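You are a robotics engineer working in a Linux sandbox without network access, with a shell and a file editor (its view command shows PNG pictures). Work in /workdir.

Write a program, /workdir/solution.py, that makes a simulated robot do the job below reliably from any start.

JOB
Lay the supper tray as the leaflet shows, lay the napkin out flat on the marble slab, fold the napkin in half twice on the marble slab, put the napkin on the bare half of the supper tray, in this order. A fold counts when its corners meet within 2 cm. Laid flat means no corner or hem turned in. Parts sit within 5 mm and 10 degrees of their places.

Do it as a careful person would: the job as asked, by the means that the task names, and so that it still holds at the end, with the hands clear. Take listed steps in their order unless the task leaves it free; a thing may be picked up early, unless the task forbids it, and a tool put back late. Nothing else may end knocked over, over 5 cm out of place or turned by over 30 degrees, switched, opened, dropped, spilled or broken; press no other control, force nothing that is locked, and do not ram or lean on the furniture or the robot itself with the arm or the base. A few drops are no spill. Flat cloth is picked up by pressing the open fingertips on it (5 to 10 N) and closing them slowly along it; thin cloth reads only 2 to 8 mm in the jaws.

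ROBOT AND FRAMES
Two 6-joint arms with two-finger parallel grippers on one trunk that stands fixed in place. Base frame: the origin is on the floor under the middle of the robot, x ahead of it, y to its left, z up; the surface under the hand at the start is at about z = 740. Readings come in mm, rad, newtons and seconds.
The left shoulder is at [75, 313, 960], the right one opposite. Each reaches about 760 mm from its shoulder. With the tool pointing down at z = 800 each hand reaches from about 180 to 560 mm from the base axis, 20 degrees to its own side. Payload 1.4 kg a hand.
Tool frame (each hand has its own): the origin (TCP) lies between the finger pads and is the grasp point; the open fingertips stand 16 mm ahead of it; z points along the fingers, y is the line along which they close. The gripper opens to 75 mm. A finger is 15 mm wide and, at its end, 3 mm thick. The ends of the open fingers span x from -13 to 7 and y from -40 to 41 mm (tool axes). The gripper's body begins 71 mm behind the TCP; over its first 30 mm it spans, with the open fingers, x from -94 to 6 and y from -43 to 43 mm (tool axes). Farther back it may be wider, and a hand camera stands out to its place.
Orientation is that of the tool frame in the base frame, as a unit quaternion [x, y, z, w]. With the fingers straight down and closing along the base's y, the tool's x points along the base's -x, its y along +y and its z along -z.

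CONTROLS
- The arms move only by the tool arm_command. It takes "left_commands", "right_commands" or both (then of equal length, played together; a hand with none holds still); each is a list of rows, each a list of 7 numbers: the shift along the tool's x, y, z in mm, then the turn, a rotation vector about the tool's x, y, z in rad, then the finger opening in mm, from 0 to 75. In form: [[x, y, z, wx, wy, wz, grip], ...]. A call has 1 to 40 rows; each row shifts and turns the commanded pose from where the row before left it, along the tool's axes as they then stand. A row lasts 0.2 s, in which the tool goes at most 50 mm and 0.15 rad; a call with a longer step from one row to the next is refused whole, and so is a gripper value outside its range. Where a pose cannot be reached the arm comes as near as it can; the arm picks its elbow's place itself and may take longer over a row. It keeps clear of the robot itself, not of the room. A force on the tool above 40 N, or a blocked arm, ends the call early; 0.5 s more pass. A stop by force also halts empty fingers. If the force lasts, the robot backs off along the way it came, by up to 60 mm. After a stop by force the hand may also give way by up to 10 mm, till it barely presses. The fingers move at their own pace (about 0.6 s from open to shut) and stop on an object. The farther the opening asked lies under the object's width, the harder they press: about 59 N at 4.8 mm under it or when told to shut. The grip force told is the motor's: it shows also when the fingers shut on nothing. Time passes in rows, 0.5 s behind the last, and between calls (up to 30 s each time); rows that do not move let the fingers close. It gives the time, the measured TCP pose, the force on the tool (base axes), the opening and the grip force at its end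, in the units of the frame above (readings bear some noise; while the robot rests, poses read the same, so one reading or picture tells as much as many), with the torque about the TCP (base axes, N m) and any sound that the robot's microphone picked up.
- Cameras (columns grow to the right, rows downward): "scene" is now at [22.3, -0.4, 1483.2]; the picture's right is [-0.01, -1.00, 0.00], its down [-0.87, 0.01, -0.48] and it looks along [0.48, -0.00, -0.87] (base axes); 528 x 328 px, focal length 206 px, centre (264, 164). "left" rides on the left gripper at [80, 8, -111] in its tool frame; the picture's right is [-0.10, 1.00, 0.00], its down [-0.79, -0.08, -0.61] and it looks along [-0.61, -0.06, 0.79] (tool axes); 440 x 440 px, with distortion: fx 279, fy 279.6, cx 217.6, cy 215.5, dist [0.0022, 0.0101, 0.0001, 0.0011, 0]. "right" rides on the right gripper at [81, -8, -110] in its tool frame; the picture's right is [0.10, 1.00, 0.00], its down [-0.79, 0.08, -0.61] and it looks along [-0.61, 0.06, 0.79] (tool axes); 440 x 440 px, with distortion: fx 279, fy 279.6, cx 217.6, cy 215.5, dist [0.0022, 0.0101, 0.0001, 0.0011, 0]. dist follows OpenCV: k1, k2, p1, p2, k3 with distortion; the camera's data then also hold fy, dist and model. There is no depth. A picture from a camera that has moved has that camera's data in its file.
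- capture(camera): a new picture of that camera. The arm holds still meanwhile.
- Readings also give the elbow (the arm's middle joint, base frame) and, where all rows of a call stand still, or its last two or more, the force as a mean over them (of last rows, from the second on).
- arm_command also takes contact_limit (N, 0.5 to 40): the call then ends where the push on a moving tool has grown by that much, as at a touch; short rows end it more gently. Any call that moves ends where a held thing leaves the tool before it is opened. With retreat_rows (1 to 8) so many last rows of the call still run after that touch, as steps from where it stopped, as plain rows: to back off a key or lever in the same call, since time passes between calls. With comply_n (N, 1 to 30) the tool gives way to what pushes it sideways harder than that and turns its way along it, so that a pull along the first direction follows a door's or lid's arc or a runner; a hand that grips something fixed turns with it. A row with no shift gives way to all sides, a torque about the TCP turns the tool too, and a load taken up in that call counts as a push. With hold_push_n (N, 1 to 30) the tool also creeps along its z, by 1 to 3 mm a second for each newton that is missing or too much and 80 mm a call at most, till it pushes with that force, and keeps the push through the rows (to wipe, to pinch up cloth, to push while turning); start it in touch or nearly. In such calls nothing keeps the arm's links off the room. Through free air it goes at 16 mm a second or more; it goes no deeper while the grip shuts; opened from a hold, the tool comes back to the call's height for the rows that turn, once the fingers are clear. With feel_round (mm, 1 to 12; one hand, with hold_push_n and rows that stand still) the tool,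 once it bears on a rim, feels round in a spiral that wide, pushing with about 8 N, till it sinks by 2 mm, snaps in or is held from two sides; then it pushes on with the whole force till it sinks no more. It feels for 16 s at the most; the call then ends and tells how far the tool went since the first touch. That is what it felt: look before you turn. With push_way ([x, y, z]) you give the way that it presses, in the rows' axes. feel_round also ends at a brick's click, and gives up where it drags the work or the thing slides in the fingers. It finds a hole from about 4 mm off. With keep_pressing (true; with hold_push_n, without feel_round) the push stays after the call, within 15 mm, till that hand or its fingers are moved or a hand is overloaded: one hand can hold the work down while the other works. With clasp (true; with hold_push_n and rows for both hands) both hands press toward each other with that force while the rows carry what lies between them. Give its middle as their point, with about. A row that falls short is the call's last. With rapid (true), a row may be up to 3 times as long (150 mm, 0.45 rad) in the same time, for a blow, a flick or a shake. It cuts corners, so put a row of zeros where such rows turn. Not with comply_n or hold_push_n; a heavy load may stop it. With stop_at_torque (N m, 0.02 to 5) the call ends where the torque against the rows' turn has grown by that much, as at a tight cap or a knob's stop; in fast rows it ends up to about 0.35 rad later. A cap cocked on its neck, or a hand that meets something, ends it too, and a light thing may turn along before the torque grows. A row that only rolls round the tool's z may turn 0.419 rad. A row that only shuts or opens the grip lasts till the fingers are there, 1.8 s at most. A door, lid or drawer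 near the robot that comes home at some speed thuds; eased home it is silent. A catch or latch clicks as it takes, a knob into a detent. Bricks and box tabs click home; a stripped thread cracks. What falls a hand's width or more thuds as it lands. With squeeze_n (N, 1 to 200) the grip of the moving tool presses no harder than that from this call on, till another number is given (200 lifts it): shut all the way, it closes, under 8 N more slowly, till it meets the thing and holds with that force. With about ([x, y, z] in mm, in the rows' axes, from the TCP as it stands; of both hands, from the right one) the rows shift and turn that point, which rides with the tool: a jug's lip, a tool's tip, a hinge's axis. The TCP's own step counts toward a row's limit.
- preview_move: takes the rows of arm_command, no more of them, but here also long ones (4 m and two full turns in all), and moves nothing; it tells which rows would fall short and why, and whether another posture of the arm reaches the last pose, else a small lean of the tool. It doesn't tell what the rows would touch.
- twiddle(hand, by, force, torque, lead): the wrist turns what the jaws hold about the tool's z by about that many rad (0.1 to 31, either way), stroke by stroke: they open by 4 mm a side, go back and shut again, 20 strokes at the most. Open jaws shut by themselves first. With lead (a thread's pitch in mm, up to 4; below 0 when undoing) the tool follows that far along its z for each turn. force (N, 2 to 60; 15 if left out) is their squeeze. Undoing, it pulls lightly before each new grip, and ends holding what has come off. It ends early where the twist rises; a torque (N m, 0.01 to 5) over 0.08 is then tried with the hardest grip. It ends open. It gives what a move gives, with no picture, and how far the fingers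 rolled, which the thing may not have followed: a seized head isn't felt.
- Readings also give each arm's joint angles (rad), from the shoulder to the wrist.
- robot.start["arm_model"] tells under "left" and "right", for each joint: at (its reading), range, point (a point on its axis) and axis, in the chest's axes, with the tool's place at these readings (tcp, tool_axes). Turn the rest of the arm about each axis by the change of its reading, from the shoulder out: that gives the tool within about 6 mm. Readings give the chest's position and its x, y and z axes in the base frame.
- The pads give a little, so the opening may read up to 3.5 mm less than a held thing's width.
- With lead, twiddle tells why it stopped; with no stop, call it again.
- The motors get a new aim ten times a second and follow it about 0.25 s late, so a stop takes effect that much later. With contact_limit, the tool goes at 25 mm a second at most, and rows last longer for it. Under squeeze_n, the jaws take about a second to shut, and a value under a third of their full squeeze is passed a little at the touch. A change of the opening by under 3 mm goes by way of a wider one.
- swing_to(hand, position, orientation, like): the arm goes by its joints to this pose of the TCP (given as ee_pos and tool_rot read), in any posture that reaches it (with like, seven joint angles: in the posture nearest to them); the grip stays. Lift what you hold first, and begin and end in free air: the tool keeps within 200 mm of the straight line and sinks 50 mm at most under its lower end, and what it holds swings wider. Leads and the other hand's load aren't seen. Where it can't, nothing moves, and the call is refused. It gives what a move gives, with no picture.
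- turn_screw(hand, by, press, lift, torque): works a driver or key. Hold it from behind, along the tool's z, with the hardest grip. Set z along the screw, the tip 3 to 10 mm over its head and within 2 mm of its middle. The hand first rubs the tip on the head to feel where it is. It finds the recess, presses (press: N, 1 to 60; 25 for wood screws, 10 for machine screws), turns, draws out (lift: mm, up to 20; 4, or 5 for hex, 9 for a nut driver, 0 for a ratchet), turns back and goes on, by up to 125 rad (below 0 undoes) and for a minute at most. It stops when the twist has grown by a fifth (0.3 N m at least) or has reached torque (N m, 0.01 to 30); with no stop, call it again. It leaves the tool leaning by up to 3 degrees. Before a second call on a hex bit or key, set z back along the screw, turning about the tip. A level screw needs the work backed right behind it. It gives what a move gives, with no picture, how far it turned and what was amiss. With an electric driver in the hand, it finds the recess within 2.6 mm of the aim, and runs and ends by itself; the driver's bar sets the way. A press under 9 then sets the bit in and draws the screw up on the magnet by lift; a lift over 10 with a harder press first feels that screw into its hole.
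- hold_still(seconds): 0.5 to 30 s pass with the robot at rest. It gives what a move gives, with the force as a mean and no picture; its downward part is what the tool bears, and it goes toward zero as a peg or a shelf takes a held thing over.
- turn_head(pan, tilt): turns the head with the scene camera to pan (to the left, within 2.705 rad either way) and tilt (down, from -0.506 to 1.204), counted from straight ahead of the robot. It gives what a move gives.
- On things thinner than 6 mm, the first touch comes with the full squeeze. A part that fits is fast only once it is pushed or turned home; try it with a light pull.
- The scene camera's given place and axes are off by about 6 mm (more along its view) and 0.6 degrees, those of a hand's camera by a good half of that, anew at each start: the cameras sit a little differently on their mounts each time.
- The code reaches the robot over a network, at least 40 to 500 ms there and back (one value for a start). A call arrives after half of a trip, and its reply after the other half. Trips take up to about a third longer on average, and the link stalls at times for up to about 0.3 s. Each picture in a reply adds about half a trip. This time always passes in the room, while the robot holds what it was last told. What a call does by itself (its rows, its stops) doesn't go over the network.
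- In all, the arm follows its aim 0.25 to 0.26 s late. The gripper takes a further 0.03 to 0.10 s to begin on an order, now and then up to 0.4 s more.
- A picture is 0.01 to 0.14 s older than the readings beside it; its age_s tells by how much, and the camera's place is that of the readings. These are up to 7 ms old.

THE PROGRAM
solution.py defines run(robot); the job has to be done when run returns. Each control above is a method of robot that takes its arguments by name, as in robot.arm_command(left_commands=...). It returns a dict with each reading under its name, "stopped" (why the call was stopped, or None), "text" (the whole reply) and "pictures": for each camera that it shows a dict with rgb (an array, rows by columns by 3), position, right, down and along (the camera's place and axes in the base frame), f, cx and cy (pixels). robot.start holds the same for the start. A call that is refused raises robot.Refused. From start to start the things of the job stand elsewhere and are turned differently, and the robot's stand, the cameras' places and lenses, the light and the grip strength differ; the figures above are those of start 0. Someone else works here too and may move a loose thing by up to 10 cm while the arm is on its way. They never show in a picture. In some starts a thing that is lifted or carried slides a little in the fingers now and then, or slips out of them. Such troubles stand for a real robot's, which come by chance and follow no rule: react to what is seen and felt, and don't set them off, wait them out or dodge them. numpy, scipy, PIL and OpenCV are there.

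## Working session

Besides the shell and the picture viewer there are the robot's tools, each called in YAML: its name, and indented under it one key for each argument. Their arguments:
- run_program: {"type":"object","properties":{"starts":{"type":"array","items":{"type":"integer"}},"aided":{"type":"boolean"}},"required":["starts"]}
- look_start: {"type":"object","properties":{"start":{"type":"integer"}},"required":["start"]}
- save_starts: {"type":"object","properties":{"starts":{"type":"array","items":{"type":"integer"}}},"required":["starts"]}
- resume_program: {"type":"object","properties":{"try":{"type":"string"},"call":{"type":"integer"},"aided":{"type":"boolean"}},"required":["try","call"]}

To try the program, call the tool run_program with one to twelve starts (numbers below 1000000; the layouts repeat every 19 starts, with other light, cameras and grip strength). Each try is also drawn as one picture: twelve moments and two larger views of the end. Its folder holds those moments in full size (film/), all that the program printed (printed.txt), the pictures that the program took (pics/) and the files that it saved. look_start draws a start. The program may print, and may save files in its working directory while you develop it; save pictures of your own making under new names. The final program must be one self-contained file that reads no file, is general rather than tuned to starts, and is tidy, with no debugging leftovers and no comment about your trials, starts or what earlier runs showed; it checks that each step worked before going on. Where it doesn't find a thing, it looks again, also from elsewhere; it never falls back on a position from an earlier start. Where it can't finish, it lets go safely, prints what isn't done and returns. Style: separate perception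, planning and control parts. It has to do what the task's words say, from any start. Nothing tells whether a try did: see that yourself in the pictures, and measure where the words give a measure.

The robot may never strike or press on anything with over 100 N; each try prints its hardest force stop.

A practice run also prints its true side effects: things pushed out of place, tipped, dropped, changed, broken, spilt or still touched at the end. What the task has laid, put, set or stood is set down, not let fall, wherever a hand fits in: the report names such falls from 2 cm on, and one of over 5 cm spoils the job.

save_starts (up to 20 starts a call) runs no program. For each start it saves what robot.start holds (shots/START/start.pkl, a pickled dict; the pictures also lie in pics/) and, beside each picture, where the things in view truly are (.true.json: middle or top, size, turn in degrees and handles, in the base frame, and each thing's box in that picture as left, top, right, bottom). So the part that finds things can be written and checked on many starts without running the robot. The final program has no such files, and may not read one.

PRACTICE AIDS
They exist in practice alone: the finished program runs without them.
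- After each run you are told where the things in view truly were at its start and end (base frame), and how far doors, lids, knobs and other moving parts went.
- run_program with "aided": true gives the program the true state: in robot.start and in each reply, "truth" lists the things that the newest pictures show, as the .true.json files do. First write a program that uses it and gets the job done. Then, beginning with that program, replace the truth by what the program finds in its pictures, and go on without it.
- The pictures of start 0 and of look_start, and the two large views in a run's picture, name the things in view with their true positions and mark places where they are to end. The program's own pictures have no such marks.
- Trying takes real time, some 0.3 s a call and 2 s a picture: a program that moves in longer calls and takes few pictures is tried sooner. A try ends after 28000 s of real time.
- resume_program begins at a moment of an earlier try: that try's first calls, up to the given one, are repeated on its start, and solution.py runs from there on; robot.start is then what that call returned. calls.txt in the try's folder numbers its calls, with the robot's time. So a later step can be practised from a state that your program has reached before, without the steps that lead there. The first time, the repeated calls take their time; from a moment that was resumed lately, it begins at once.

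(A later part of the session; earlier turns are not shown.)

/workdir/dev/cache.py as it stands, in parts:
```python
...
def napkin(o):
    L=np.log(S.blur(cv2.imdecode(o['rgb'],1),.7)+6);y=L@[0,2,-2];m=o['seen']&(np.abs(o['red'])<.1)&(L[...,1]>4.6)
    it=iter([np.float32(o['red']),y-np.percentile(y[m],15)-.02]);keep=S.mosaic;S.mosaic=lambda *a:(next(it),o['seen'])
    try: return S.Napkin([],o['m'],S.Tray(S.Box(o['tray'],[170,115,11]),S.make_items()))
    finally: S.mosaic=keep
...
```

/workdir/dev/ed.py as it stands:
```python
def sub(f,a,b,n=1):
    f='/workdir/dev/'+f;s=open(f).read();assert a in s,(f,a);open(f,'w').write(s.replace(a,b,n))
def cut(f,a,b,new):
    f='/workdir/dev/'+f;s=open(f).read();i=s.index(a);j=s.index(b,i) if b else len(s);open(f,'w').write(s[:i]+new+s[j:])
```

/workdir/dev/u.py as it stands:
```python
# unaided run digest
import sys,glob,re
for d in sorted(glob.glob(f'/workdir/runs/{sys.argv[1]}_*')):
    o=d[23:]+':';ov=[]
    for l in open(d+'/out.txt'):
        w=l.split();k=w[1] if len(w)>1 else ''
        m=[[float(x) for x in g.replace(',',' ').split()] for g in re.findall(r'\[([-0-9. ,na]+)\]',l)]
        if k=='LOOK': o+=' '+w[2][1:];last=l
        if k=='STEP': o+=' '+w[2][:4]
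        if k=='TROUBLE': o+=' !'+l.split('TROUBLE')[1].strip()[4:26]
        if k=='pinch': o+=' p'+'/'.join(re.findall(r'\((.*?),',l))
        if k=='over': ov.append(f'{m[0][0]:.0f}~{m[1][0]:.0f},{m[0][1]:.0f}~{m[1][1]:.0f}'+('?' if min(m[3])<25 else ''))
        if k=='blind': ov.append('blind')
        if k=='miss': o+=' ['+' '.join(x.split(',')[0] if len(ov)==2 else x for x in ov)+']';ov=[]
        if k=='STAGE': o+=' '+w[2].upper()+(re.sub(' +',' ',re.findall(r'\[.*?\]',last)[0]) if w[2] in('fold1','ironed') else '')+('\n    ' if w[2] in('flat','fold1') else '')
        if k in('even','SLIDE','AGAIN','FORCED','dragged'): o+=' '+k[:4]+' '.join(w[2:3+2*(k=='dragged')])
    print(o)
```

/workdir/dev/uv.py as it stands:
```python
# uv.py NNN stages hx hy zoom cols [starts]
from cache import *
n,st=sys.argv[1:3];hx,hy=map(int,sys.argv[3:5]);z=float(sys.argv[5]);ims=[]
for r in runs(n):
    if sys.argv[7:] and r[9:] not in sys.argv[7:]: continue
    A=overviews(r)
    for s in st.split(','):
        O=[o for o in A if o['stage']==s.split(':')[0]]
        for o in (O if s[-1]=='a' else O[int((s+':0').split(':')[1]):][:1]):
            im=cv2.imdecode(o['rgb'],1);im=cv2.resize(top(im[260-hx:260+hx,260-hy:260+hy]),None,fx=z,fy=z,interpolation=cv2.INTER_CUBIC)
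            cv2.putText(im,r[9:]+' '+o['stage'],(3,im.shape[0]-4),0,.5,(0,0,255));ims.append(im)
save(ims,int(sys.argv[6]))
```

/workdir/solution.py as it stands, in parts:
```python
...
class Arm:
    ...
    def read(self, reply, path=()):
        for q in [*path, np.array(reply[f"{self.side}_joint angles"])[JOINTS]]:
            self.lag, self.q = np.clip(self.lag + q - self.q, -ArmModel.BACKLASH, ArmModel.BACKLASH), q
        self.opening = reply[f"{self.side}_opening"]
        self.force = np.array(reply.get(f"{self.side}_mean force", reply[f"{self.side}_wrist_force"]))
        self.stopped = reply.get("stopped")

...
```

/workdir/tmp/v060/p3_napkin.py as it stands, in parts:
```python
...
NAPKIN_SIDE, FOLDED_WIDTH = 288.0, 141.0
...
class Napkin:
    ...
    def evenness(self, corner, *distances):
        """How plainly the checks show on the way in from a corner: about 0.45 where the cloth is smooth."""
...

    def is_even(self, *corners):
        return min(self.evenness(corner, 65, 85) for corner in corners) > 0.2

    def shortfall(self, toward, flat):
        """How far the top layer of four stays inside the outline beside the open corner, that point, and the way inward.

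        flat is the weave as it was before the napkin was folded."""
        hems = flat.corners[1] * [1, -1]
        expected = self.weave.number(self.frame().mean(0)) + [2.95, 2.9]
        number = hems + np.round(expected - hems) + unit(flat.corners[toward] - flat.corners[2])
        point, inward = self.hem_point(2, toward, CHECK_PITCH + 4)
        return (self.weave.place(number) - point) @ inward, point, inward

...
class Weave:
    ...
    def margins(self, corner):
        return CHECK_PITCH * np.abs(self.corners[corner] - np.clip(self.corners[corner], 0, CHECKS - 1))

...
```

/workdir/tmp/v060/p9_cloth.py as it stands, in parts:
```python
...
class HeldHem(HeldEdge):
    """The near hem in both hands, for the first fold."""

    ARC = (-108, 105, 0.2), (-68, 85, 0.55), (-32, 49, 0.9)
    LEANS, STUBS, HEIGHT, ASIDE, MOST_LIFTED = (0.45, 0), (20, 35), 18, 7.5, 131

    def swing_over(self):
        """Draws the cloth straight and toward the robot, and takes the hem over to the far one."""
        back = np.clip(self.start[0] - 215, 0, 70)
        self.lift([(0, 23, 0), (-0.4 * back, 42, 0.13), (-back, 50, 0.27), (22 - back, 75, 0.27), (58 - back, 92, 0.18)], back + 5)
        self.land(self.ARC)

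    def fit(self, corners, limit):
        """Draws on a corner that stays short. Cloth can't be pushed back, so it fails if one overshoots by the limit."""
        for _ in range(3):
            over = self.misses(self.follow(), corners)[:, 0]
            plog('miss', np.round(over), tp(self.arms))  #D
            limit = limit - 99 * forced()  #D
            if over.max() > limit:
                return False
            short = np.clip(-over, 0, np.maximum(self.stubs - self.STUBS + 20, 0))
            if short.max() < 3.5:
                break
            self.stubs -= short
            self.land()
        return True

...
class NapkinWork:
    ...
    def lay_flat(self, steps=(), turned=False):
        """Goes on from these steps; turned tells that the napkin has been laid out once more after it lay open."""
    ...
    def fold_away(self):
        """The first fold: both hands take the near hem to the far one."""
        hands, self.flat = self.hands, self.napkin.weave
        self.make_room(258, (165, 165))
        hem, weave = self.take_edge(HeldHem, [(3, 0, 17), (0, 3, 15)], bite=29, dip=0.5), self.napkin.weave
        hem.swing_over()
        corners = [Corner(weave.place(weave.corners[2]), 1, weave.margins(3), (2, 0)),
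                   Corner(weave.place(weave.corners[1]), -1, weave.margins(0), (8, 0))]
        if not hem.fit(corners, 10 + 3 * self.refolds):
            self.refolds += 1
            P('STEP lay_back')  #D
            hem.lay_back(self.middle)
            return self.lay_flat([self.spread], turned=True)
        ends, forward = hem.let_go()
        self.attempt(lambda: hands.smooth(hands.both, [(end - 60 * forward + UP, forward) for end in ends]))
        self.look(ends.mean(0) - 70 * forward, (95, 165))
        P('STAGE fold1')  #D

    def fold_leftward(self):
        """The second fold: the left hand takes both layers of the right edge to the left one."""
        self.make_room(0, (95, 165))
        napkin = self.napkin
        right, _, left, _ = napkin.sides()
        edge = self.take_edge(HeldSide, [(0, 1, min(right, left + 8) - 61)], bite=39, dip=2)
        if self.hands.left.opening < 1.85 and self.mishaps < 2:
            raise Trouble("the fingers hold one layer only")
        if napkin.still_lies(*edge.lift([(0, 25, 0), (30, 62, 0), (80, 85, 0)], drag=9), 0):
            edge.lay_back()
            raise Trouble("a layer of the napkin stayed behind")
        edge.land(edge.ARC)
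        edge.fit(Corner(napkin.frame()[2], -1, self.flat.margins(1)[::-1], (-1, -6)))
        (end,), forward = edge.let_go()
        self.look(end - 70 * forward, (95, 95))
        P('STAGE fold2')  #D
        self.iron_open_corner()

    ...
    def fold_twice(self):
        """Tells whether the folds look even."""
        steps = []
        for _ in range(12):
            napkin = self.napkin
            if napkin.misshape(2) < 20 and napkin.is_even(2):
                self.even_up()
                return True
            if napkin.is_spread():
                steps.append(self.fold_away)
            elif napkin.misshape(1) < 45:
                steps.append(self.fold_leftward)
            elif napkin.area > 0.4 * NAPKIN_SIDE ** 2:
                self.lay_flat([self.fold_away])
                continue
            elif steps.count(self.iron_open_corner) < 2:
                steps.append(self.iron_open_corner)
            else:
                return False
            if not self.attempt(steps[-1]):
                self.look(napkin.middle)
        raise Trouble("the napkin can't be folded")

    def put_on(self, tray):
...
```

run_program:
  starts: [836,839,840,844,845,846,848,851,854,857]

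```text
start 836: the program ran to its end; ended at 1001 s after 441 calls; force stops 0; side effects: none; picture: runs/060_start836/film.png
truly, at the start (base frame, mm): pudding cup middle [442.0, 354.0, 767.0], turned -177.0 degrees; cream bottle middle [333.0, 588.0, 780.0], turned 135.0 degrees; cinnamon shaker middle [347.0, 428.0, 779.0], turned 28.0 degrees; pudding spoon middle [240.0, 473.0, 765.0], turned -90.0 degrees; napkin middle [332.0, 163.0, 758.0], its own corners [[353.0, 241.0, 741.0], [363.0, 116.0, 741.0], [297.0, 61.0, 741.0], [220.0, 209.0, 741.0]], 32% lying open; marble slab top [365.0, 180.0, 740.0], turned -90.0 degrees; bare half of the supper tray top [286.0, -150.0, 748.0], turned -90.0 degrees; serving board middle [335.0, 470.0, 750.0], turned -90.0 degrees; supper tray middle [350.0, -150.0, 752.0], turned -90.0 degrees
truly, at the end (base frame, mm): pudding cup middle [473.0, -84.0, 775.0], turned 128.0 degrees; cream bottle middle [478.0, -158.0, 788.0], turned 30.0 degrees; cinnamon shaker middle [477.0, -223.0, 777.0], turned -144.0 degrees; pudding spoon middle [414.0, -141.0, 762.0], turned -90.0 degrees; napkin middle [294.0, -157.0, 752.0], its own corners [[356.0, -90.0, 749.0], [357.0, -82.0, 749.0], [370.0, -88.0, 749.0], [353.0, -82.0, 752.0]], 26% lying open; marble slab top [365.0, 180.0, 740.0], turned -90.0 degrees; bare half of the supper tray top [286.0, -150.0, 748.0], turned -90.0 degrees; serving board middle [335.0, 470.0, 750.0], turned -90.0 degrees; daisy pitcher middle [425.0, -548.0, 800.0], turned -90.0 degrees; coaster middle [275.0, -545.0, 743.0], turned -90.0 degrees; left lid clip middle [385.0, -660.0, 833.0], turned to 70.0 degrees (shut 0.0, open 70.0); supper tray middle [350.0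, -150.0, 752.0], turned -90.0 degrees; little crock middle [385.0, -770.0, 811.0], turned -90.0 degrees; little cooker dial middle [283.0, -770.0, 777.0], turned to 0.0 degrees (shut 0.0, open 180.0); little slow cooker middle [357.0, -770.0, 788.0], turned -90.0 degrees
truly, parts that move: left lid clip turns from 0 (shut) to 70 (open) degrees: 70 at the start, 70 to 70 on the way, 70 at the end; little cooker dial turns from 0 (shut) to 180 (open) degrees: 0 at the start, 0 to 0 on the way, 0 at the end
real time 1224 cpu 84 MB 493

start 839: the program ran to its end; ended at 1380 s after 639 calls; force stops 0; side effects: none; picture: runs/060_start839/film.png
truly, at the start (base frame, mm): pudding cup middle [571.0, 608.0, 767.0], turned 56.0 degrees; cream bottle middle [408.0, 746.0, 759.0], turned -171.0 degrees; cinnamon shaker middle [337.0, 726.0, 755.0], turned 12.0 degrees; pudding spoon middle [305.0, 595.0, 765.0], turned -79.0 degrees; napkin middle [382.0, 313.0, 758.0], its own corners [[403.0, 391.0, 741.0], [413.0, 266.0, 741.0], [347.0, 211.0, 741.0], [270.0, 359.0, 741.0]], 32% lying open; marble slab top [415.0, 330.0, 740.0], turned -90.0 degrees; bare half of the supper tray top [336.0, 0.0, 748.0], turned -90.0 degrees; supper tray middle [400.0, 0.0, 752.0], turned -90.0 degrees; serving board middle [399.0, 609.0, 750.0], turned -79.0 degrees
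truly, at the end (base frame, mm): pudding cup middle [524.0, 66.0, 775.0], turned 4.0 degrees; cream bottle middle [527.0, -8.0, 788.0], turned 64.0 degrees; cinnamon shaker middle [528.0, -74.0, 777.0], turned 4.0 degrees; pudding spoon middle [465.0, 9.0, 762.0], turned -89.0 degrees; napkin middle [330.0, 52.0, 760.0], its own corners [[449.0, 162.0, 741.0], [244.0, 157.0, 770.0], [383.0, -56.0, 751.0], [375.0, 6.0, 769.0]], 37% lying open; marble slab top [415.0, 330.0, 740.0], turned -90.0 degrees; bare half of the supper tray top [337.0, 0.0, 748.0], turned -90.0 degrees; left lid clip middle [435.0, -510.0, 833.0], turned to 70.0 degrees (shut 0.0, open 70.0); coaster middle [325.0, -395.0, 743.0], turned -90.0 degrees; daisy pitcher middle [475.0, -398.0, 800.0], turned -90.0 degrees; serving board middle [399.0, 609.0, 750.0], turned -79.0 degrees; little cooker dial middle [333.0, -620.0, 777.0], turned to 0.0 degrees (shut 0.0, open 180.0); little crock middle [435.0, -620.0, 811.0], turned -90.0 degrees; little slow cooker middle [407.0, -620.0, 788.0], turned -90.0 degrees; right lid clip middle [435.0, -730.0, 833.0], turned to 70.0 degrees (shut 0.0, open 70.0)
truly, parts that move: left lid clip turns from 0 (shut) to 70 (open) degrees: 70 at the start, 70 to 70 on the way, 70 at the end; right lid clip turns from 0 (shut) to 70 (open) degrees: 70 at the start, 70 to 70 on the way, 70 at the end; little cooker dial turns from 0 (shut) to 180 (open) degrees: 0 at the start, 0 to 0 on the way, 0 at the end
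Not done: fold it twice, put it on the tray, check the tray (the napkin isn't on the tray's bare half)
real time 1578 cpu 130 MB 513

start 840: the program ran to its end; ended at 1185 s after 529 calls; force stops 0; side effects: none; picture: runs/060_start840/film.png
truly, at the start (base frame, mm): pudding cup middle [322.0, 435.0, 767.0], turned 55.0 degrees; cream bottle middle [317.0, 672.0, 790.0], turned 147.0 degrees; cinnamon shaker middle [393.0, 674.0, 779.0], turned -1.0 degrees; pudding spoon middle [250.0, 596.0, 765.0], turned -82.0 degrees; napkin middle [332.0, 263.0, 758.0], its own corners [[353.0, 341.0, 741.0], [363.0, 216.0, 741.0], [296.0, 161.0, 741.0], [219.0, 309.0, 741.0]], 32% lying open; marble slab top [365.0, 280.0, 740.0], turned -90.0 degrees; bare half of the supper tray top [286.0, -50.0, 748.0], turned -90.0 degrees; supper tray middle [350.0, -50.0, 752.0], turned -90.0 degrees; serving board middle [345.0, 605.0, 750.0], turned -82.0 degrees
truly, at the end (base frame, mm): pudding cup middle [473.0, 16.0, 775.0], turned -91.0 degrees; cream bottle middle [476.0, -59.0, 788.0], turned 58.0 degrees; cinnamon shaker middle [478.0, -124.0, 777.0], turned 165.0 degrees; pudding spoon middle [415.0, -41.0, 762.0], turned -90.0 degrees; napkin middle [288.0, -45.0, 752.0], its own corners [[347.0, 23.0, 749.0], [337.0, 31.0, 750.0], [361.0, 36.0, 749.0], [355.0, 33.0, 752.0]], 26% lying open; marble slab top [365.0, 280.0, 740.0], turned -90.0 degrees; bare half of the supper tray top [286.0, -50.0, 748.0], turned -90.0 degrees; daisy pitcher middle [425.0, -448.0, 800.0], turned -90.0 degrees; left lid clip middle [385.0, -560.0, 833.0], turned to 70.0 degrees (shut 0.0, open 70.0); coaster middle [275.0, -445.0, 743.0], turned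 -90.0 degrees; serving board middle [345.0, 605.0, 750.0], turned -82.0 degrees; little crock middle [385.0, -670.0, 811.0], turned -90.0 degrees; little cooker dial middle [283.0, -670.0, 777.0], turned to 0.0 degrees (shut 0.0, open 180.0); little slow cooker middle [357.0, -670.0, 788.0], turned -90.0 degrees; supper tray middle [350.0, -50.0, 752.0], turned -90.0 degrees
truly, parts that move: left lid clip turns from 0 (shut) to 70 (open) degrees: 70 at the start, 70 to 70 on the way, 70 at the end; little cooker dial turns from 0 (shut) to 180 (open) degrees: 0 at the start, 0 to 0 on the way, 0 at the end; right lid clip turns from 0 (shut) to 70 (open) degrees: 70 at the start, 70 to 70 on the way, 70 at the end
real time 1515 cpu 108 MB 538

start 844: the program ran to its end; ended at 1238 s after 521 calls; force stops 0; side effects: none; picture: runs/060_start844/film.png
truly, at the start (base frame, mm): pudding cup middle [359.0, 544.0, 767.0], turned 29.0 degrees; cream bottle middle [171.0, 486.0, 780.0], turned -166.0 degrees; cinnamon shaker middle [448.0, 401.0, 779.0], turned -92.0 degrees; pudding spoon middle [257.0, 385.0, 765.0], turned -85.0 degrees; napkin middle [332.0, 113.0, 758.0], its own corners [[353.0, 191.0, 741.0], [363.0, 66.0, 741.0], [297.0, 11.0, 741.0], [220.0, 159.0, 741.0]], 32% lying open; marble slab top [365.0, 130.0, 740.0], turned -90.0 degrees; bare half of the supper tray top [286.0, -200.0, 748.0], turned -90.0 degrees; supper tray middle [350.0, -200.0, 752.0], turned -90.0 degrees; serving board middle [352.0, 391.0, 750.0], turned -85.0 degrees
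truly, at the end (base frame, mm): pudding cup middle [473.0, -134.0, 775.0], turned -54.0 degrees; cream bottle middle [477.0, -207.0, 788.0], turned -159.0 degrees; cinnamon shaker middle [478.0, -272.0, 777.0], turned 103.0 degrees; pudding spoon middle [415.0, -189.0, 762.0], turned -90.0 degrees; napkin middle [273.0, -200.0, 752.0], its own corners [[318.0, -120.0, 749.0], [312.0, -117.0, 749.0], [333.0, -109.0, 749.0], [336.0, -127.0, 759.0]], 27% lying open; marble slab top [365.0, 130.0, 740.0], turned -90.0 degrees; bare half of the supper tray top [286.0, -200.0, 748.0], turned -90.0 degrees; serving board middle [352.0, 391.0, 750.0], turned -85.0 degrees; daisy pitcher middle [425.0, -598.0, 800.0], turned -90.0 degrees; coaster middle [275.0, -595.0, 743.0], turned -90.0 degrees; supper tray middle [350.0, -200.0, 752.0], turned -90.0 degrees; left lid clip middle [385.0, -710.0, 833.0], turned to 70.0 degrees (shut 0.0, open 70.0)
truly, parts that move: left lid clip turns from 0 (shut) to 70 (open) degrees: 70 at the start, 70 to 70 on the way, 70 at the end
real time 1464 cpu 100 MB 506

start 845: the program ran to its end; ended at 1089 s after 483 calls; force stops 0; side effects: none; picture: runs/060_start845/film.png
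truly, at the start (base frame, mm): pudding cup middle [438.0, 675.0, 767.0], turned 165.0 degrees; cream bottle middle [680.0, 415.0, 759.0], turned 176.0 degrees; cinnamon shaker middle [486.0, 430.0, 755.0], turned -3.0 degrees; pudding spoon middle [347.0, 563.0, 765.0], turned -91.0 degrees; napkin middle [432.0, 263.0, 758.0], its own corners [[453.0, 341.0, 741.0], [463.0, 216.0, 741.0], [397.0, 161.0, 741.0], [320.0, 309.0, 741.0]], 32% lying open; marble slab top [465.0, 280.0, 740.0], turned -90.0 degrees; bare half of the supper tray top [386.0, -50.0, 748.0], turned -90.0 degrees; supper tray middle [450.0, -50.0, 752.0], turned -90.0 degrees; serving board middle [442.0, 558.0, 750.0], turned -91.0 degrees
truly, at the end (base frame, mm): pudding cup middle [573.0, 16.0, 775.0], turned 93.0 degrees; cream bottle middle [578.0, -58.0, 788.0], turned 130.0 degrees; cinnamon shaker middle [577.0, -123.0, 777.0], turned 131.0 degrees; pudding spoon middle [515.0, -43.0, 762.0], turned -91.0 degrees; napkin middle [393.0, -60.0, 753.0], its own corners [[460.0, 2.0, 749.0], [462.0, 4.0, 750.0], [461.0, 15.0, 750.0], [458.0, 9.0, 754.0]], 24% lying open; marble slab top [465.0, 280.0, 740.0], turned -90.0 degrees; bare half of the supper tray top [386.0, -50.0, 748.0], turned -90.0 degrees; coaster middle [375.0, -445.0, 743.0], turned -90.0 degrees; left lid clip middle [485.0, -560.0, 833.0], turned to 70.0 degrees (shut 0.0, open 70.0); daisy pitcher middle [525.0, -448.0, 800.0], turned -90.0 degrees; serving board middle [442.0, 558.0, 750.0], turned -91.0 degrees; little cooker dial middle [383.0, -670.0, 777.0], turned to 0.0 degrees (shut 0.0, open 180.0); little crock middle [485.0, -670.0, 811.0], turned -90.0 degrees; little slow cooker middle [457.0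, -670.0, 788.0], turned -90.0 degrees; supper tray middle [450.0, -50.0, 752.0], turned -90.0 degrees; right lid clip middle [485.0, -780.0, 833.0], turned to 70.0 degrees (shut 0.0, open 70.0)
truly, parts that move: left lid clip turns from 0 (shut) to 70 (open) degrees: 70 at the start, 70 to 70 on the way, 70 at the end; little cooker dial turns from 0 (shut) to 180 (open) degrees: 0 at the start, 0 to 0 on the way, 0 at the end; right lid clip turns from 0 (shut) to 70 (open) degrees: 70 at the start, 70 to 70 on the way, 70 at the end
real time 1305 cpu 104 MB 495

start 846: the program ran to its end; ended at 959 s after 450 calls; force stops 0; side effects: none; picture: runs/060_start846/film.png
truly, at the start (base frame, mm): pudding cup middle [522.0, 490.0, 767.0], turned -138.0 degrees; cream bottle middle [343.0, 545.0, 790.0], turned 62.0 degrees; cinnamon shaker middle [371.0, 628.0, 769.0], turned -80.0 degrees; pudding spoon middle [264.0, 494.0, 765.0], turned -99.0 degrees; napkin middle [332.0, 213.0, 758.0], its own corners [[353.0, 291.0, 741.0], [363.0, 166.0, 741.0], [297.0, 111.0, 741.0], [219.0, 259.0, 741.0]], 32% lying open; marble slab top [365.0, 230.0, 740.0], turned -90.0 degrees; bare half of the supper tray top [286.0, -100.0, 748.0], turned -90.0 degrees; supper tray middle [350.0, -100.0, 752.0], turned -90.0 degrees; serving board middle [357.0, 476.0, 750.0], turned -99.0 degrees
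truly, at the end (base frame, mm): pudding cup middle [473.0, -34.0, 775.0], turned 155.0 degrees; cream bottle middle [477.0, -108.0, 788.0], turned -39.0 degrees; cinnamon shaker middle [477.0, -173.0, 777.0], turned 117.0 degrees; pudding spoon middle [414.0, -91.0, 762.0], turned -90.0 degrees; napkin middle [297.0, -107.0, 753.0], its own corners [[365.0, -41.0, 749.0], [365.0, -37.0, 749.0], [368.0, -41.0, 754.0], [362.0, -40.0, 759.0]], 24% lying open; marble slab top [365.0, 230.0, 740.0], turned -90.0 degrees; bare half of the supper tray top [286.0, -100.0, 748.0], turned -90.0 degrees; daisy pitcher middle [425.0, -498.0, 800.0], turned -90.0 degrees; serving board middle [358.0, 479.0, 750.0], turned -98.0 degrees; coaster middle [275.0, -495.0, 743.0], turned -90.0 degrees; left lid clip middle [385.0, -610.0, 833.0], turned to 70.0 degrees (shut 0.0, open 70.0); little crock middle [385.0, -720.0, 811.0], turned -90.0 degrees; little slow cooker middle [357.0, -720.0, 788.0], turned -90.0 degrees; supper tray middle [350.0, -100.0, 752.0], turned -90.0 degrees
truly, parts that move: left lid clip turns from 0 (shut) to 70 (open) degrees: 70 at the start, 70 to 70 on the way, 70 at the end; little cooker dial turns from 0 (shut) to 180 (open) degrees: 0 at the start, 0 to 0 on the way, 0 at the end
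real time 1239 cpu 86 MB 500

start 848: the program ran to its end; ended at 1511 s after 669 calls; force stops 0; side effects: none; picture: runs/060_start848/film.png
truly, at the start (base frame, mm): pudding cup middle [424.0, 444.0, 777.0], turned -162.0 degrees; cream bottle middle [355.0, 519.0, 790.0], turned 118.0 degrees; cinnamon shaker middle [338.0, 358.0, 755.0], turned -164.0 degrees; pudding spoon middle [220.0, 461.0, 765.0], turned -75.0 degrees; napkin middle [332.0, 213.0, 758.0], its own corners [[353.0, 291.0, 741.0], [363.0, 166.0, 741.0], [297.0, 111.0, 741.0], [220.0, 259.0, 741.0]], 32% lying open; marble slab top [365.0, 230.0, 740.0], turned -90.0 degrees; bare half of the supper tray top [286.0, -100.0, 748.0], turned -90.0 degrees; supper tray middle [350.0, -100.0, 752.0], turned -90.0 degrees; serving board middle [313.0, 482.0, 750.0], turned -75.0 degrees; supper tray leaflet middle [711.0, 167.0, 873.0], turned -101.0 degrees
truly, at the end (base frame, mm): pudding cup middle [473.0, -35.0, 775.0], turned 139.0 degrees; cream bottle middle [477.0, -109.0, 788.0], turned 28.0 degrees; cinnamon shaker middle [478.0, -173.0, 777.0], turned -161.0 degrees; pudding spoon middle [414.0, -94.0, 762.0], turned -90.0 degrees; napkin middle [287.0, -113.0, 752.0], its own corners [[353.0, -46.0, 750.0], [358.0, -45.0, 751.0], [371.0, -52.0, 752.0], [359.0, -53.0, 754.0]], 25% lying open; marble slab top [365.0, 230.0, 740.0], turned -90.0 degrees; bare half of the supper tray top [286.0, -100.0, 748.0], turned -90.0 degrees; daisy pitcher middle [425.0, -498.0, 800.0], turned -90.0 degrees; serving board middle [313.0, 482.0, 750.0], turned -75.0 degrees; coaster middle [275.0, -495.0, 743.0], turned -90.0 degrees; left lid clip middle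 [385.0, -610.0, 833.0], turned to 70.0 degrees (shut 0.0, open 70.0); little crock middle [385.0, -720.0, 811.0], turned -90.0 degrees; little slow cooker middle [357.0, -720.0, 788.0], turned -90.0 degrees; supper tray middle [350.0, -100.0, 752.0], turned -90.0 degrees
truly, parts that move: left lid clip turns from 0 (shut) to 70 (open) degrees: 70 at the start, 70 to 70 on the way, 70 at the end; little cooker dial turns from 0 (shut) to 180 (open) degrees: 0 at the start, 0 to 0 on the way, 0 at the end
real time 1728 cpu 118 MB 551

start 851: the program ran to its end; ended at 1150 s after 490 calls; force stops 0; side effects: none; picture: runs/060_start851/film.png
truly, at the start (base frame, mm): pudding cup middle [411.0, 411.0, 773.0], turned -178.0 degrees; cream bottle middle [351.0, 653.0, 759.0], turned -8.0 degrees; cinnamon shaker middle [379.0, 508.0, 779.0], turned 56.0 degrees; pudding spoon middle [249.0, 541.0, 765.0], turned -99.0 degrees; napkin middle [332.0, 213.0, 758.0], its own corners [[353.0, 291.0, 741.0], [363.0, 166.0, 741.0], [297.0, 111.0, 741.0], [219.0, 259.0, 741.0]], 32% lying open; marble slab top [365.0, 230.0, 740.0], turned -90.0 degrees; bare half of the supper tray top [286.0, -100.0, 748.0], turned -90.0 degrees; supper tray middle [350.0, -100.0, 752.0], turned -90.0 degrees; serving board middle [342.0, 522.0, 750.0], turned -99.0 degrees
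truly, at the end (base frame, mm): pudding cup middle [473.0, -34.0, 775.0], turned -132.0 degrees; cream bottle middle [478.0, -107.0, 788.0], turned 11.0 degrees; cinnamon shaker middle [477.0, -173.0, 777.0], turned -115.0 degrees; pudding spoon middle [413.0, -92.0, 762.0], turned -90.0 degrees; napkin middle [294.0, -106.0, 753.0], its own corners [[357.0, -30.0, 750.0], [362.0, -33.0, 750.0], [357.0, -25.0, 750.0], [364.0, -47.0, 755.0]], 25% lying open; marble slab top [365.0, 230.0, 740.0], turned -90.0 degrees; bare half of the supper tray top [286.0, -100.0, 748.0], turned -90.0 degrees; daisy pitcher middle [425.0, -498.0, 800.0], turned -90.0 degrees; serving board middle [342.0, 522.0, 750.0], turned -99.0 degrees; left lid clip middle [385.0, -610.0, 833.0], turned to 70.0 degrees (shut 0.0, open 70.0); coaster middle [275.0, -495.0, 743.0], turned -90.0 degrees; little crock middle [385.0, -720.0, 811.0], turned -90.0 degrees; little slow cooker middle [357.0, -720.0, 788.0], turned -90.0 degrees; supper tray middle [350.0, -100.0, 752.0], turned -90.0 degrees
truly, parts that move: left lid clip turns from 0 (shut) to 70 (open) degrees: 70 at the start, 70 to 70 on the way, 70 at the end; little cooker dial turns from 0 (shut) to 180 (open) degrees: 0 at the start, 0 to 0 on the way, 0 at the end
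real time 1352 cpu 101 MB 498

start 854: the program ran to its end; ended at 1142 s after 514 calls; force stops 0; side effects: none; picture: runs/060_start854/film.png
truly, at the start (base frame, mm): pudding cup middle [270.0, 391.0, 767.0], turned -120.0 degrees; cream bottle middle [377.0, 408.0, 780.0], turned -12.0 degrees; cinnamon shaker middle [397.0, 623.0, 779.0], turned -169.0 degrees; pudding spoon middle [274.0, 551.0, 765.0], turned -80.0 degrees; napkin middle [332.0, 213.0, 758.0], its own corners [[353.0, 291.0, 741.0], [363.0, 166.0, 741.0], [297.0, 111.0, 741.0], [220.0, 259.0, 741.0]], 32% lying open; bare half of the supper tray top [286.0, -100.0, 748.0], turned -90.0 degrees; supper tray middle [350.0, -100.0, 752.0], turned -90.0 degrees; serving board middle [368.0, 565.0, 750.0], turned -80.0 degrees
truly, at the end (base frame, mm): pudding cup middle [473.0, -35.0, 775.0], turned 135.0 degrees; cream bottle middle [477.0, -109.0, 788.0], turned -93.0 degrees; cinnamon shaker middle [477.0, -173.0, 777.0], turned 6.0 degrees; pudding spoon middle [414.0, -92.0, 762.0], turned -90.0 degrees; napkin middle [300.0, -109.0, 752.0], its own corners [[375.0, -56.0, 749.0], [376.0, -47.0, 763.0], [382.0, -44.0, 753.0], [376.0, -49.0, 750.0]], 26% lying open; marble slab top [365.0, 230.0, 740.0], turned -90.0 degrees; bare half of the supper tray top [286.0, -100.0, 748.0], turned -90.0 degrees; daisy pitcher middle [425.0, -498.0, 800.0], turned -90.0 degrees; coaster middle [275.0, -495.0, 743.0], turned -90.0 degrees; left lid clip middle [385.0, -610.0, 833.0], turned to 70.0 degrees (shut 0.0, open 70.0); serving board middle [368.0, 565.0, 750.0], turned -80.0 degrees; little crock middle [385.0, -720.0, 811.0], turned -90.0 degrees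; little slow cooker middle [357.0, -720.0, 788.0], turned -90.0 degrees; supper tray middle [350.0, -100.0, 752.0], turned -90.0 degrees
truly, parts that move: left lid clip turns from 0 (shut) to 70 (open) degrees: 70 at the start, 70 to 70 on the way, 70 at the end; little cooker dial turns from 0 (shut) to 180 (open) degrees: 0 at the start, 0 to 0 on the way, 0 at the end
real time 1416 cpu 99 MB 495

start 857: the program ran to its end; ended at 1503 s after 656 calls; force stops 0; side effects: none; picture: runs/060_start857/film.png
truly, at the start (base frame, mm): pudding cup middle [500.0, 589.0, 767.0], turned 71.0 degrees; cream bottle middle [296.0, 707.0, 790.0], turned -2.0 degrees; cinnamon shaker middle [398.0, 712.0, 769.0], turned -132.0 degrees; pudding spoon middle [220.0, 666.0, 765.0], turned -108.0 degrees; napkin middle [332.0, 313.0, 758.0], its own corners [[353.0, 391.0, 741.0], [363.0, 266.0, 741.0], [297.0, 211.0, 741.0], [220.0, 359.0, 741.0]], 32% lying open; bare half of the supper tray top [286.0, 0.0, 748.0], turned -90.0 degrees; supper tray middle [350.0, 0.0, 752.0], turned -90.0 degrees; serving board middle [309.0, 633.0, 750.0], turned -108.0 degrees
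truly, at the end (base frame, mm): pudding cup middle [472.0, 65.0, 775.0], turned 108.0 degrees; cream bottle middle [477.0, -8.0, 788.0], turned -99.0 degrees; cinnamon shaker middle [476.0, -73.0, 777.0], turned 98.0 degrees; pudding spoon middle [413.0, 8.0, 762.0], turned -90.0 degrees; napkin middle [289.0, -8.0, 753.0], its own corners [[359.0, 57.0, 749.0], [362.0, 55.0, 749.0], [355.0, 68.0, 749.0], [350.0, 57.0, 755.0]], 25% lying open; marble slab top [365.0, 330.0, 740.0], turned -90.0 degrees; bare half of the supper tray top [286.0, 0.0, 748.0], turned -90.0 degrees; left lid clip middle [385.0, -510.0, 833.0], turned to 70.0 degrees (shut 0.0, open 70.0); daisy pitcher middle [425.0, -398.0, 800.0], turned -90.0 degrees; coaster middle [275.0, -395.0, 743.0], turned -90.0 degrees; serving board middle [309.0, 633.0, 750.0], turned -108.0 degrees; little crock middle [385.0, -620.0, 811.0], turned -90.0 degrees; little cooker dial middle [283.0, -620.0, 777.0], turned to 0.0 degrees (shut 0.0, open 180.0); little slow cooker middle [357.0, -620.0, 788.0], turned -90.0 degrees
truly, parts that move: left lid clip turns from 0 (shut) to 70 (open) degrees: 70 at the start, 70 to 70 on the way, 70 at the end; little cooker dial turns from 0 (shut) to 180 (open) degrees: 0 at the start, 0 to 0 on the way, 0 at the end; right lid clip turns from 0 (shut) to 70 (open) degrees: 70 at the start, 70 to 70 on the way, 70 at the end
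real time 1645 cpu 118 MB 514
```

```bash
cd /workdir && python3 dev/u.py 060 2>&1 | cut -c1-330; python3 dev/uv.py 060 fold1:a 105 175 1.2 4; cp tmp/a.png tmp/b.png; python3 dev/uv.py 060 ironed 110 110 1.5 5; python3 -c "
import cv2,numpy as np
a,b=cv2.imread('tmp/b.png'),cv2.imread('tmp/a.png');b=cv2.resize(b,(a.shape[1],b.shape[0]*a.shape[1]//b.shape[1]));cv2.imwrite('tmp/a.png',np.vstack([a,b]))"
```

```text
836: .31 draw p2.0 .46 spre !fingers closed on noth .5 spre p1.8/1.4 .86 spre p1.8/1.6 .96 FLAT
     p1.6/1.8 drag62 [-45. -11. [8~10 17~14] .5 FOLD1[146 296 136 292]
     p3.6 drag9 [ 3. [-8~-17,5~1] [-2~-7,-1~-4] [-2~-6,-7~-8] .25 FOLD2 .25 IRONED[144 141 150 144] .25 p2.2 .27 TRAY
839: !rm was stopped on its  .32 draw p2.9 .43 spre p8.3/1.8 .95 spre p1.8/1.8 .98 iron .99 FLAT
     SLID[23.8 .99 !fingers closed on noth .98 p1.8/2.2 drag66 [-72. -22. [-1~7 12~8] FORC lay_ .99 iron .99 FLAT
     p1.4/1.8 drag60 [-48. -5. [nan~nan 30~19] lay_ .99 iron .99 FLAT
     SLID[22.4 .0 p1.8/1.1 !napkin slipped, or a h .38 AGAI[52.2 AGAI[ .37 IRONED[ 89 232 241 198] AGAI[19.2 AGAI[-0.5 .35 IRONED[129 190 181 196] AGAI[ AGAI[-0.2 .35 p2.2 .37 TRAY !napkin can't be reache .39 TRAY !napkin can't be reache .39 TRAY !napkin can't be reache .39 TRAY
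840: .31 draw p2.7 .43 spre !fingers closed on noth .43 spre p7.8/1.8 .89 spre p1.8/1.5 .96 FLAT
     p1.8/1.8 drag57 [-63. 15. [-9~-7 1~7] [-1~7 -0~5] [21~26 16~20] lay_ .98 FLAT
     p1.8/1.5 drag66 [-75. 13. [-6~-3 -4~-2] [-3~2 2~7] [nan~nan 15~8] .5 FOLD1[136 293 151 298]
     p9.0 !cloth is wedged betwee .49 p2.4 drag9 [ 2. [-5~-12,-11~-9] [-1~-3,-9~-7] .25 FOLD2 .26 IRONED[146 142 154 154] !raight move is out of  .26 p2.1 .27 TRAY
844: !cup has been moved [No .29 draw p2.3 .42 spre p1.8/1.6 .84 spre p2.0/1.6 .94 FLAT
     SLID[24.2 .97 p1.4/1.6 drag48 [-52. 1. [-18~-24 4~5] [30~22 5~1] lay_ .0 FLAT
     p1.4/2.0 drag75 [-85. -11. [-1~5 10~7] .49 FOLD1[133 290 148 295]
     p10.3 !cloth is wedged betwee .48 p7.4 !cloth is wedged betwee .48 p2.7 drag9 [-5. -8. [-5~0,9~10] [-1~0,-9~-6] .27 FOLD2 .27 IRONED[144 151 165 156] .28 p2.3 .28 TRAY
845: .33 draw !nd was stopped ['stopp .36 draw p2.4 .43 spre p1.7/1.7 .83 spre !fingers closed on noth .84 spre p2.0/1.7 .97 iron .96 FLAT
     p1.7/1.7 drag75 [-58. 13. [3~3 11~12] .48 FOLD1[142 289 137 291]
     p2.7 drag9 [ 1. [-2~3,1~4] [2~7,-8~-3] .24 FOLD2 .25 IRONED[149 145 137 143] .24 p2.4 .24 TRAY
846: .31 draw p2.9 .43 spre !nd was stopped ['stopp .45 spre p1.9/1.9 .86 spre p1.9/7.3 .96 iron .96 FLAT
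     SLID[23.1 .98 p1.7/1.7 drag56 [-62. -2. [-5~-2 -5~3] [3~14 4~2] [3~14 6~2] .49 FOLD1[139 286 145 297]
     p2.3 drag9 [-4. -8. [2~-3,-2~-1] [-0~-4,-5~-4] .25 FOLD2 .25 IRONED[146 146 145 142] .24 p2.3 .24 TRAY
848: !nd was stopped [None,  .31 draw p2.7 .39 spre !fingers closed on noth .42 spre p1.9/1.9 .93 spre p1.9/1.5 .96 iron .97 FLAT
     !fingers closed on noth .97 p1.5/1.9 drag68 [-53. -5. [17~19 30~22] lay_ .97 iron .97 FLAT
     !fingers closed on noth .98 p1.9/1.9 drag52 [-60. -4. [5~5 15~15] .48 FOLD1[136 295 135 292]
     p6.8 !cloth is wedged betwee .47 p2.7 drag9 [ 1. [-8~-10,-3~-5] [-3~-8,-6~-6] .25 FOLD2 .26 IRONED[144 146 152 148] .25 p2.7 .26 TRAY
851: .3 draw p2.9 .39 spre p1.8/1.7 .85 spre p1.8/1.7 .96 iron .96 FLAT
     SLID[35. .96 p1.6/1.4 drag52 [-56. -5. [-5~-2 -1~7] [3~3 3~12] .49 FOLD1[145 289 142 292]
     p2.1 drag9 [ 3. [8~0,-35~-24] [-3~-2,-10~-2] .24 FOLD2 .25 IRONED[144 146 146 141] even19 .24 EVEN .25 p2.2 .27 TRAY
854: .31 draw p1.8 .47 spre p2.1/1.8 .86 spre p1.8/1.6 .97 iron .97 FLAT
     SLID[18.5 .97 p1.6/1.6 drag58 [-65. -8. [-12~-15 -11~-8] FORC lay_ .97 spre p1.8/1.4 .99 iron .0 FLAT
     !fingers closed on noth .98 p1.6/1.6 drag63 [-70. -18. [-5~-2 15~14] [-0~8 16~15] .49 FOLD1[133 300 146 294]
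     p8.5 !cloth is wedged betwee .51 p2.3 drag9 [ -1. [-11~-22,2~0] [2~-3,-5~-4] .25 FOLD2 .25 IRONED[145 144 144 144] .26 p2.3 .28 TRAY
857: !nd was stopped [None,  !fingers missed the spo !fingers missed the spo !fingers missed the spo !fingers missed the spo .31 draw p2.7 .41 spre p2.1/1.8 .83 spre p1.9/1.8 .96 iron .96 FLAT
     SLID[21.5 .98 p1.8/1.8 drag59 [-70. -9. [2~-2 8~2] FORC lay_ .98 iron .97 FLAT
     !fingers closed on noth .97 SLID[18.7 .98 p1.8/1.4 drag64 [-73. 19. [-9~-10 -2~5] [-2~0 7~8] [2~3 11~5] .48 FOLD1[140 282 144 296]
     p2.6 drag9 [ -2. [blind] .24 FOLD2 .26 IRONED[147 150 146 144] .25 p2.2 .26 TRAY
```

View /workdir/tmp/a.png

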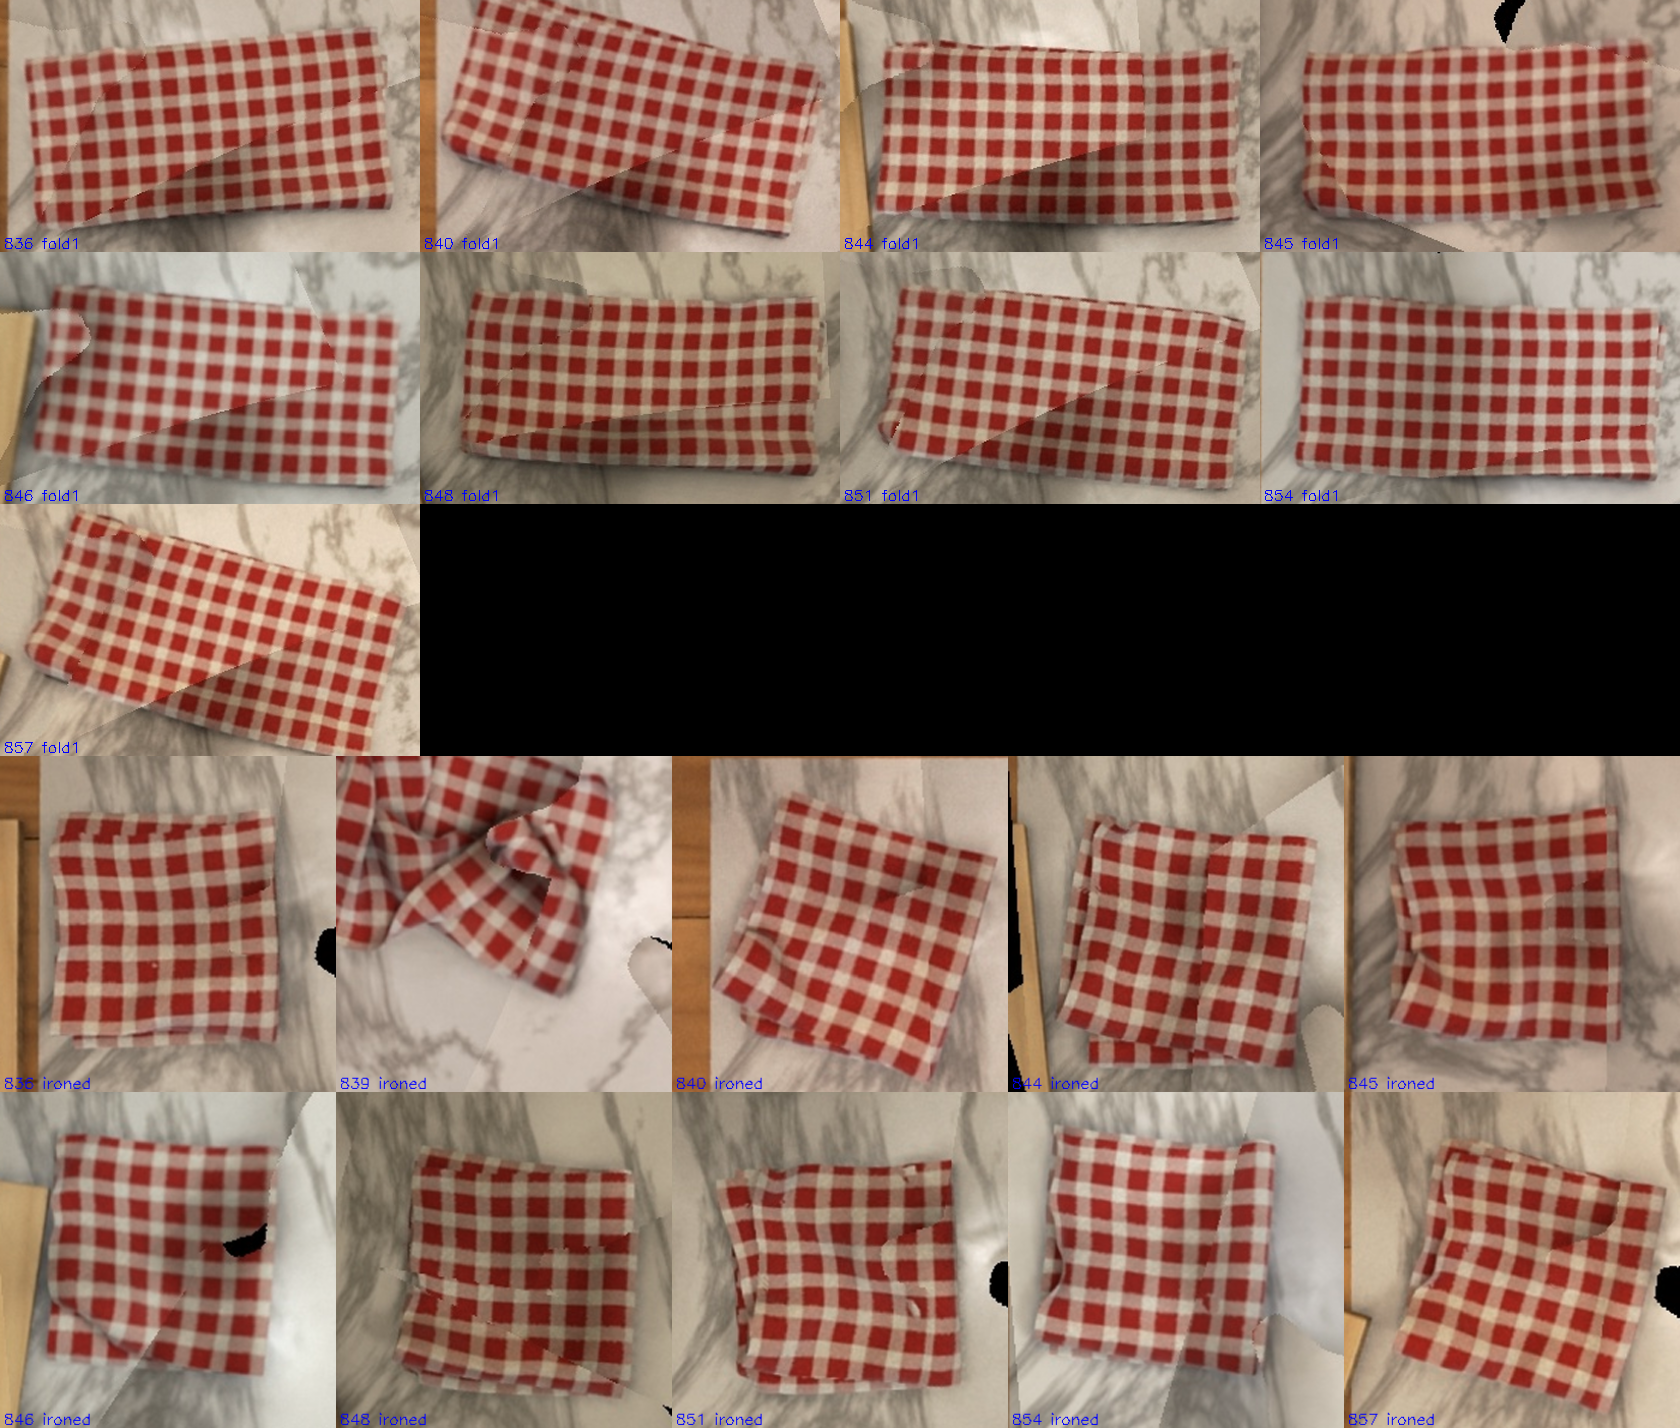

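```bash
cd /workdir/dev && cat > /tmp/e.py <<'E'
from ed import *
f='p9_cloth.py'
sub(f,"elif napkin.area > 0.4 * NAPKIN_SIDE ** 2:","elif napkin.area > 0.4 * NAPKIN_SIDE ** 2 or steps[-1:] == [self.fold_away]:")
sub(f,"""                self.lay_flat([self.fold_away])
                continue
            elif steps.count(self.iron_open_corner) < 2:
                steps.append(self.iron_open_corner)
            else:
                return False
""","""                self.lay_flat([self.fold_away])
                continue
            elif steps[-2:] != [self.iron_open_corner] * 2:
                steps.append(self.iron_open_corner)
            elif napkin.area > 0.31 * NAPKIN_SIDE ** 2:
                self.lay_flat()
                continue
            else:
                return False
""")
sub(f,"        for _ in range(12):\n            napkin = self.napkin","        for _ in range(18):\n            napkin = self.napkin")
sub(f,"10 + 3 * self.refolds","6 + 2.5 * self.refolds")
sub(f,"self.stubs -= short\n","self.stubs -= 0.85 * short\n")
sub(f,"weave.margins(0), (8, 0))","weave.margins(0), (7.5, 0))")
sub(f,"(-1, -6)))","(-1, -4.5)))")
sub(f,"18, 7.5, 131","18, 8, 131")
sub(f,"napkin.is_even(2):","napkin.evenness(2, 65, 85) > 0.2:")
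cut('p3_napkin.py',"    def is_even(self","    def shortfall","")
E
PYTHONPATH=. python3 /tmp/e.py; cat > ../final.sh <<'E'
cd /workdir; cat dev/p[0-9]*.py | grep -v '#D *$' > solution.py; python3 -m py_compile solution.py && wc -l solution.py; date
E
sh ../final.sh; cd ..; python3 - <<'E'
import ast,re,builtins,collections,symtable
s=open('solution.py').read();t=ast.parse(s)
used=collections.Counter(n.id for n in ast.walk(t) if isinstance(n,ast.Name) and isinstance(n.ctx,ast.Load))+collections.Counter(n.attr for n in ast.walk(t) if isinstance(n,ast.Attribute) and isinstance(n.ctx,ast.Load))
defs={n.name for n in ast.walk(t) if isinstance(n,(ast.FunctionDef,ast.ClassDef))}|{n.id for n in ast.walk(t) if isinstance(n,ast.Name) and isinstance(n.ctx,ast.Store)}|{n.attr for n in ast.walk(t) if isinstance(n,ast.Attribute) and isinstance(n.ctx,ast.Store)}|{(a.asname or a.name) for n in ast.walk(t) if isinstance(n,(ast.Import,ast.ImportFrom)) for a in n.names}
print('unused',sorted(d for d in defs if not used[d]))
top=symtable.symtable(s,'s','exec');G={x.get_name() for x in top.get_symbols() if x.is_assigned() or x.is_imported()}|set(dir(builtins))
def walk(tb):
    for x in tb.get_symbols():
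        if x.is_global() and x.get_name() not in G: print('UNDEF',tb.get_name(),x.get_name())
    for c in tb.get_children(): walk(c)
walk(top)
for fn in ast.walk(t):
    if isinstance(fn,ast.FunctionDef):
        ld={n.id for n in ast.walk(fn) if isinstance(n,ast.Name) and isinstance(n.ctx,ast.Load)}
        u=({n.id for n in ast.walk(fn) if isinstance(n,ast.Name) and isinstance(n.ctx,ast.Store)}|{a.arg for a in fn.args.args})-ld-{'_','self'}
        if u: print('unused local',fn.name,u)
print('long',[i+1 for i,l in enumerate(s.split('\n')) if len(l)>140])
E
grep -n -i -E "print\(|open\(|truth|trial|start [0-9]|run [0-9]|debug|TODO|earlier|tuned|pickle" solution.py; head -30 solution.py; grep -E "spoon|shut|TROUB" runs/060_start857/out.txt | sed -n '4,30p' | cut -c1-120; grep TROUB runs/060_start839/out.txt | head -1 | cut -c1-250
```

```text
2563 solution.py
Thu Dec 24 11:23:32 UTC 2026
unused ['_', '__init__']
long [717, 962]
1352:def plan_close_view(model, now, point, earlier, screens, room):
1353:    """Motor angles for a close, slanting look at a point, from another side than the earlier views."""
1362:    cost += sum(2 * np.maximum(0.7 - norm(rays - unit(point - view.place)), 0) for view in earlier)
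2563:        print(f"Not done: {', '.join(undone)} ({reason})")
"""Lays the supper tray, then flattens the napkin, folds it twice and puts it on the tray.

Parts: geometry, perception, planning, control and the job. Lengths are in mm, angles in rad."""

from collections import namedtuple
from contextlib import suppress
from functools import cached_property, reduce

import cv2
import numpy as np
from scipy import ndimage
from scipy.sparse.csgraph import dijkstra
from scipy.spatial.transform import Rotation

# ======================================================================================
# Geometry
# ======================================================================================

TABLE_Z = 740.0
JOINTS = [0, 1, 3, 4, 5, 6]          # the third of the seven readings is no joint
UP = np.array([0.0, 0.0, 1.0])


class Trouble(Exception):
    """A step could not be done as planned."""


def norm(v):
    return np.sqrt(np.einsum("...i,...i", v, v))

93 TROUBLE a hand was stopped [None, None]
109 shut 54.6 [-0.6  0.  -1.2]
138 shut 36.8 [0.6 0.8 2.1]
168 shut 29.1 [-2.3 -4.3 -4.7]
195 found spoon 0.68 
195 PLAN spoon left 34 False [304.3  26.8 753. ] [1. 0. 0.] [-0.  0. -1.]
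199 shut 11.0 [-0.6 -0.3  0.6]
212 found spoon 0.45 
212 PLAN spoon right 34 True [413.5 -13.5 762.8] [0. 1. 0.] [ 0. -0. -1.]
219 shut 11.0 [-0.1  1.1  0.4]
252 found spoon 0.52 
252 seated? spoon  [ 0.2 57.   0.1]
252 PLAN spoon left 34 True [411.5  -8.2 761.7] [-0.  1.  0.] [ 0.   0.1 -1. ]
259 shut 24.5 [ 1.5 -1.2  0.3]
261 TROUBLE the fingers missed the spoon [None, None]
270 found spoon 0.49 
270 seated? spoon  [ 0.4 57.   0.2]
270 PLAN spoon left 34 True [409.4  -9.8 762.6] [-0.  1.  0.] [-0.1 -0.  -1. ]
277 shut 23.8 [1.5 0.4 1.8]
279 TROUBLE the fingers missed the spoon [None, None]
288 found spoon 0.47 
288 seated? spoon  [ 0.4 57.   0.3]
288 PLAN spoon left 34 True [409.3 -10.  762.4] [-0.  1.  0.] [-0.1  0.  -1. ]
293 shut 23.8 [ 0.2 -1.2  0.1]
295 TROUBLE the fingers missed the spoon [None, None]
304 found spoon 0.47 
304 seated? spoon  [ 0.3 57.   0.3]
157 TROUBLE an arm was stopped on its way [None, None]
```

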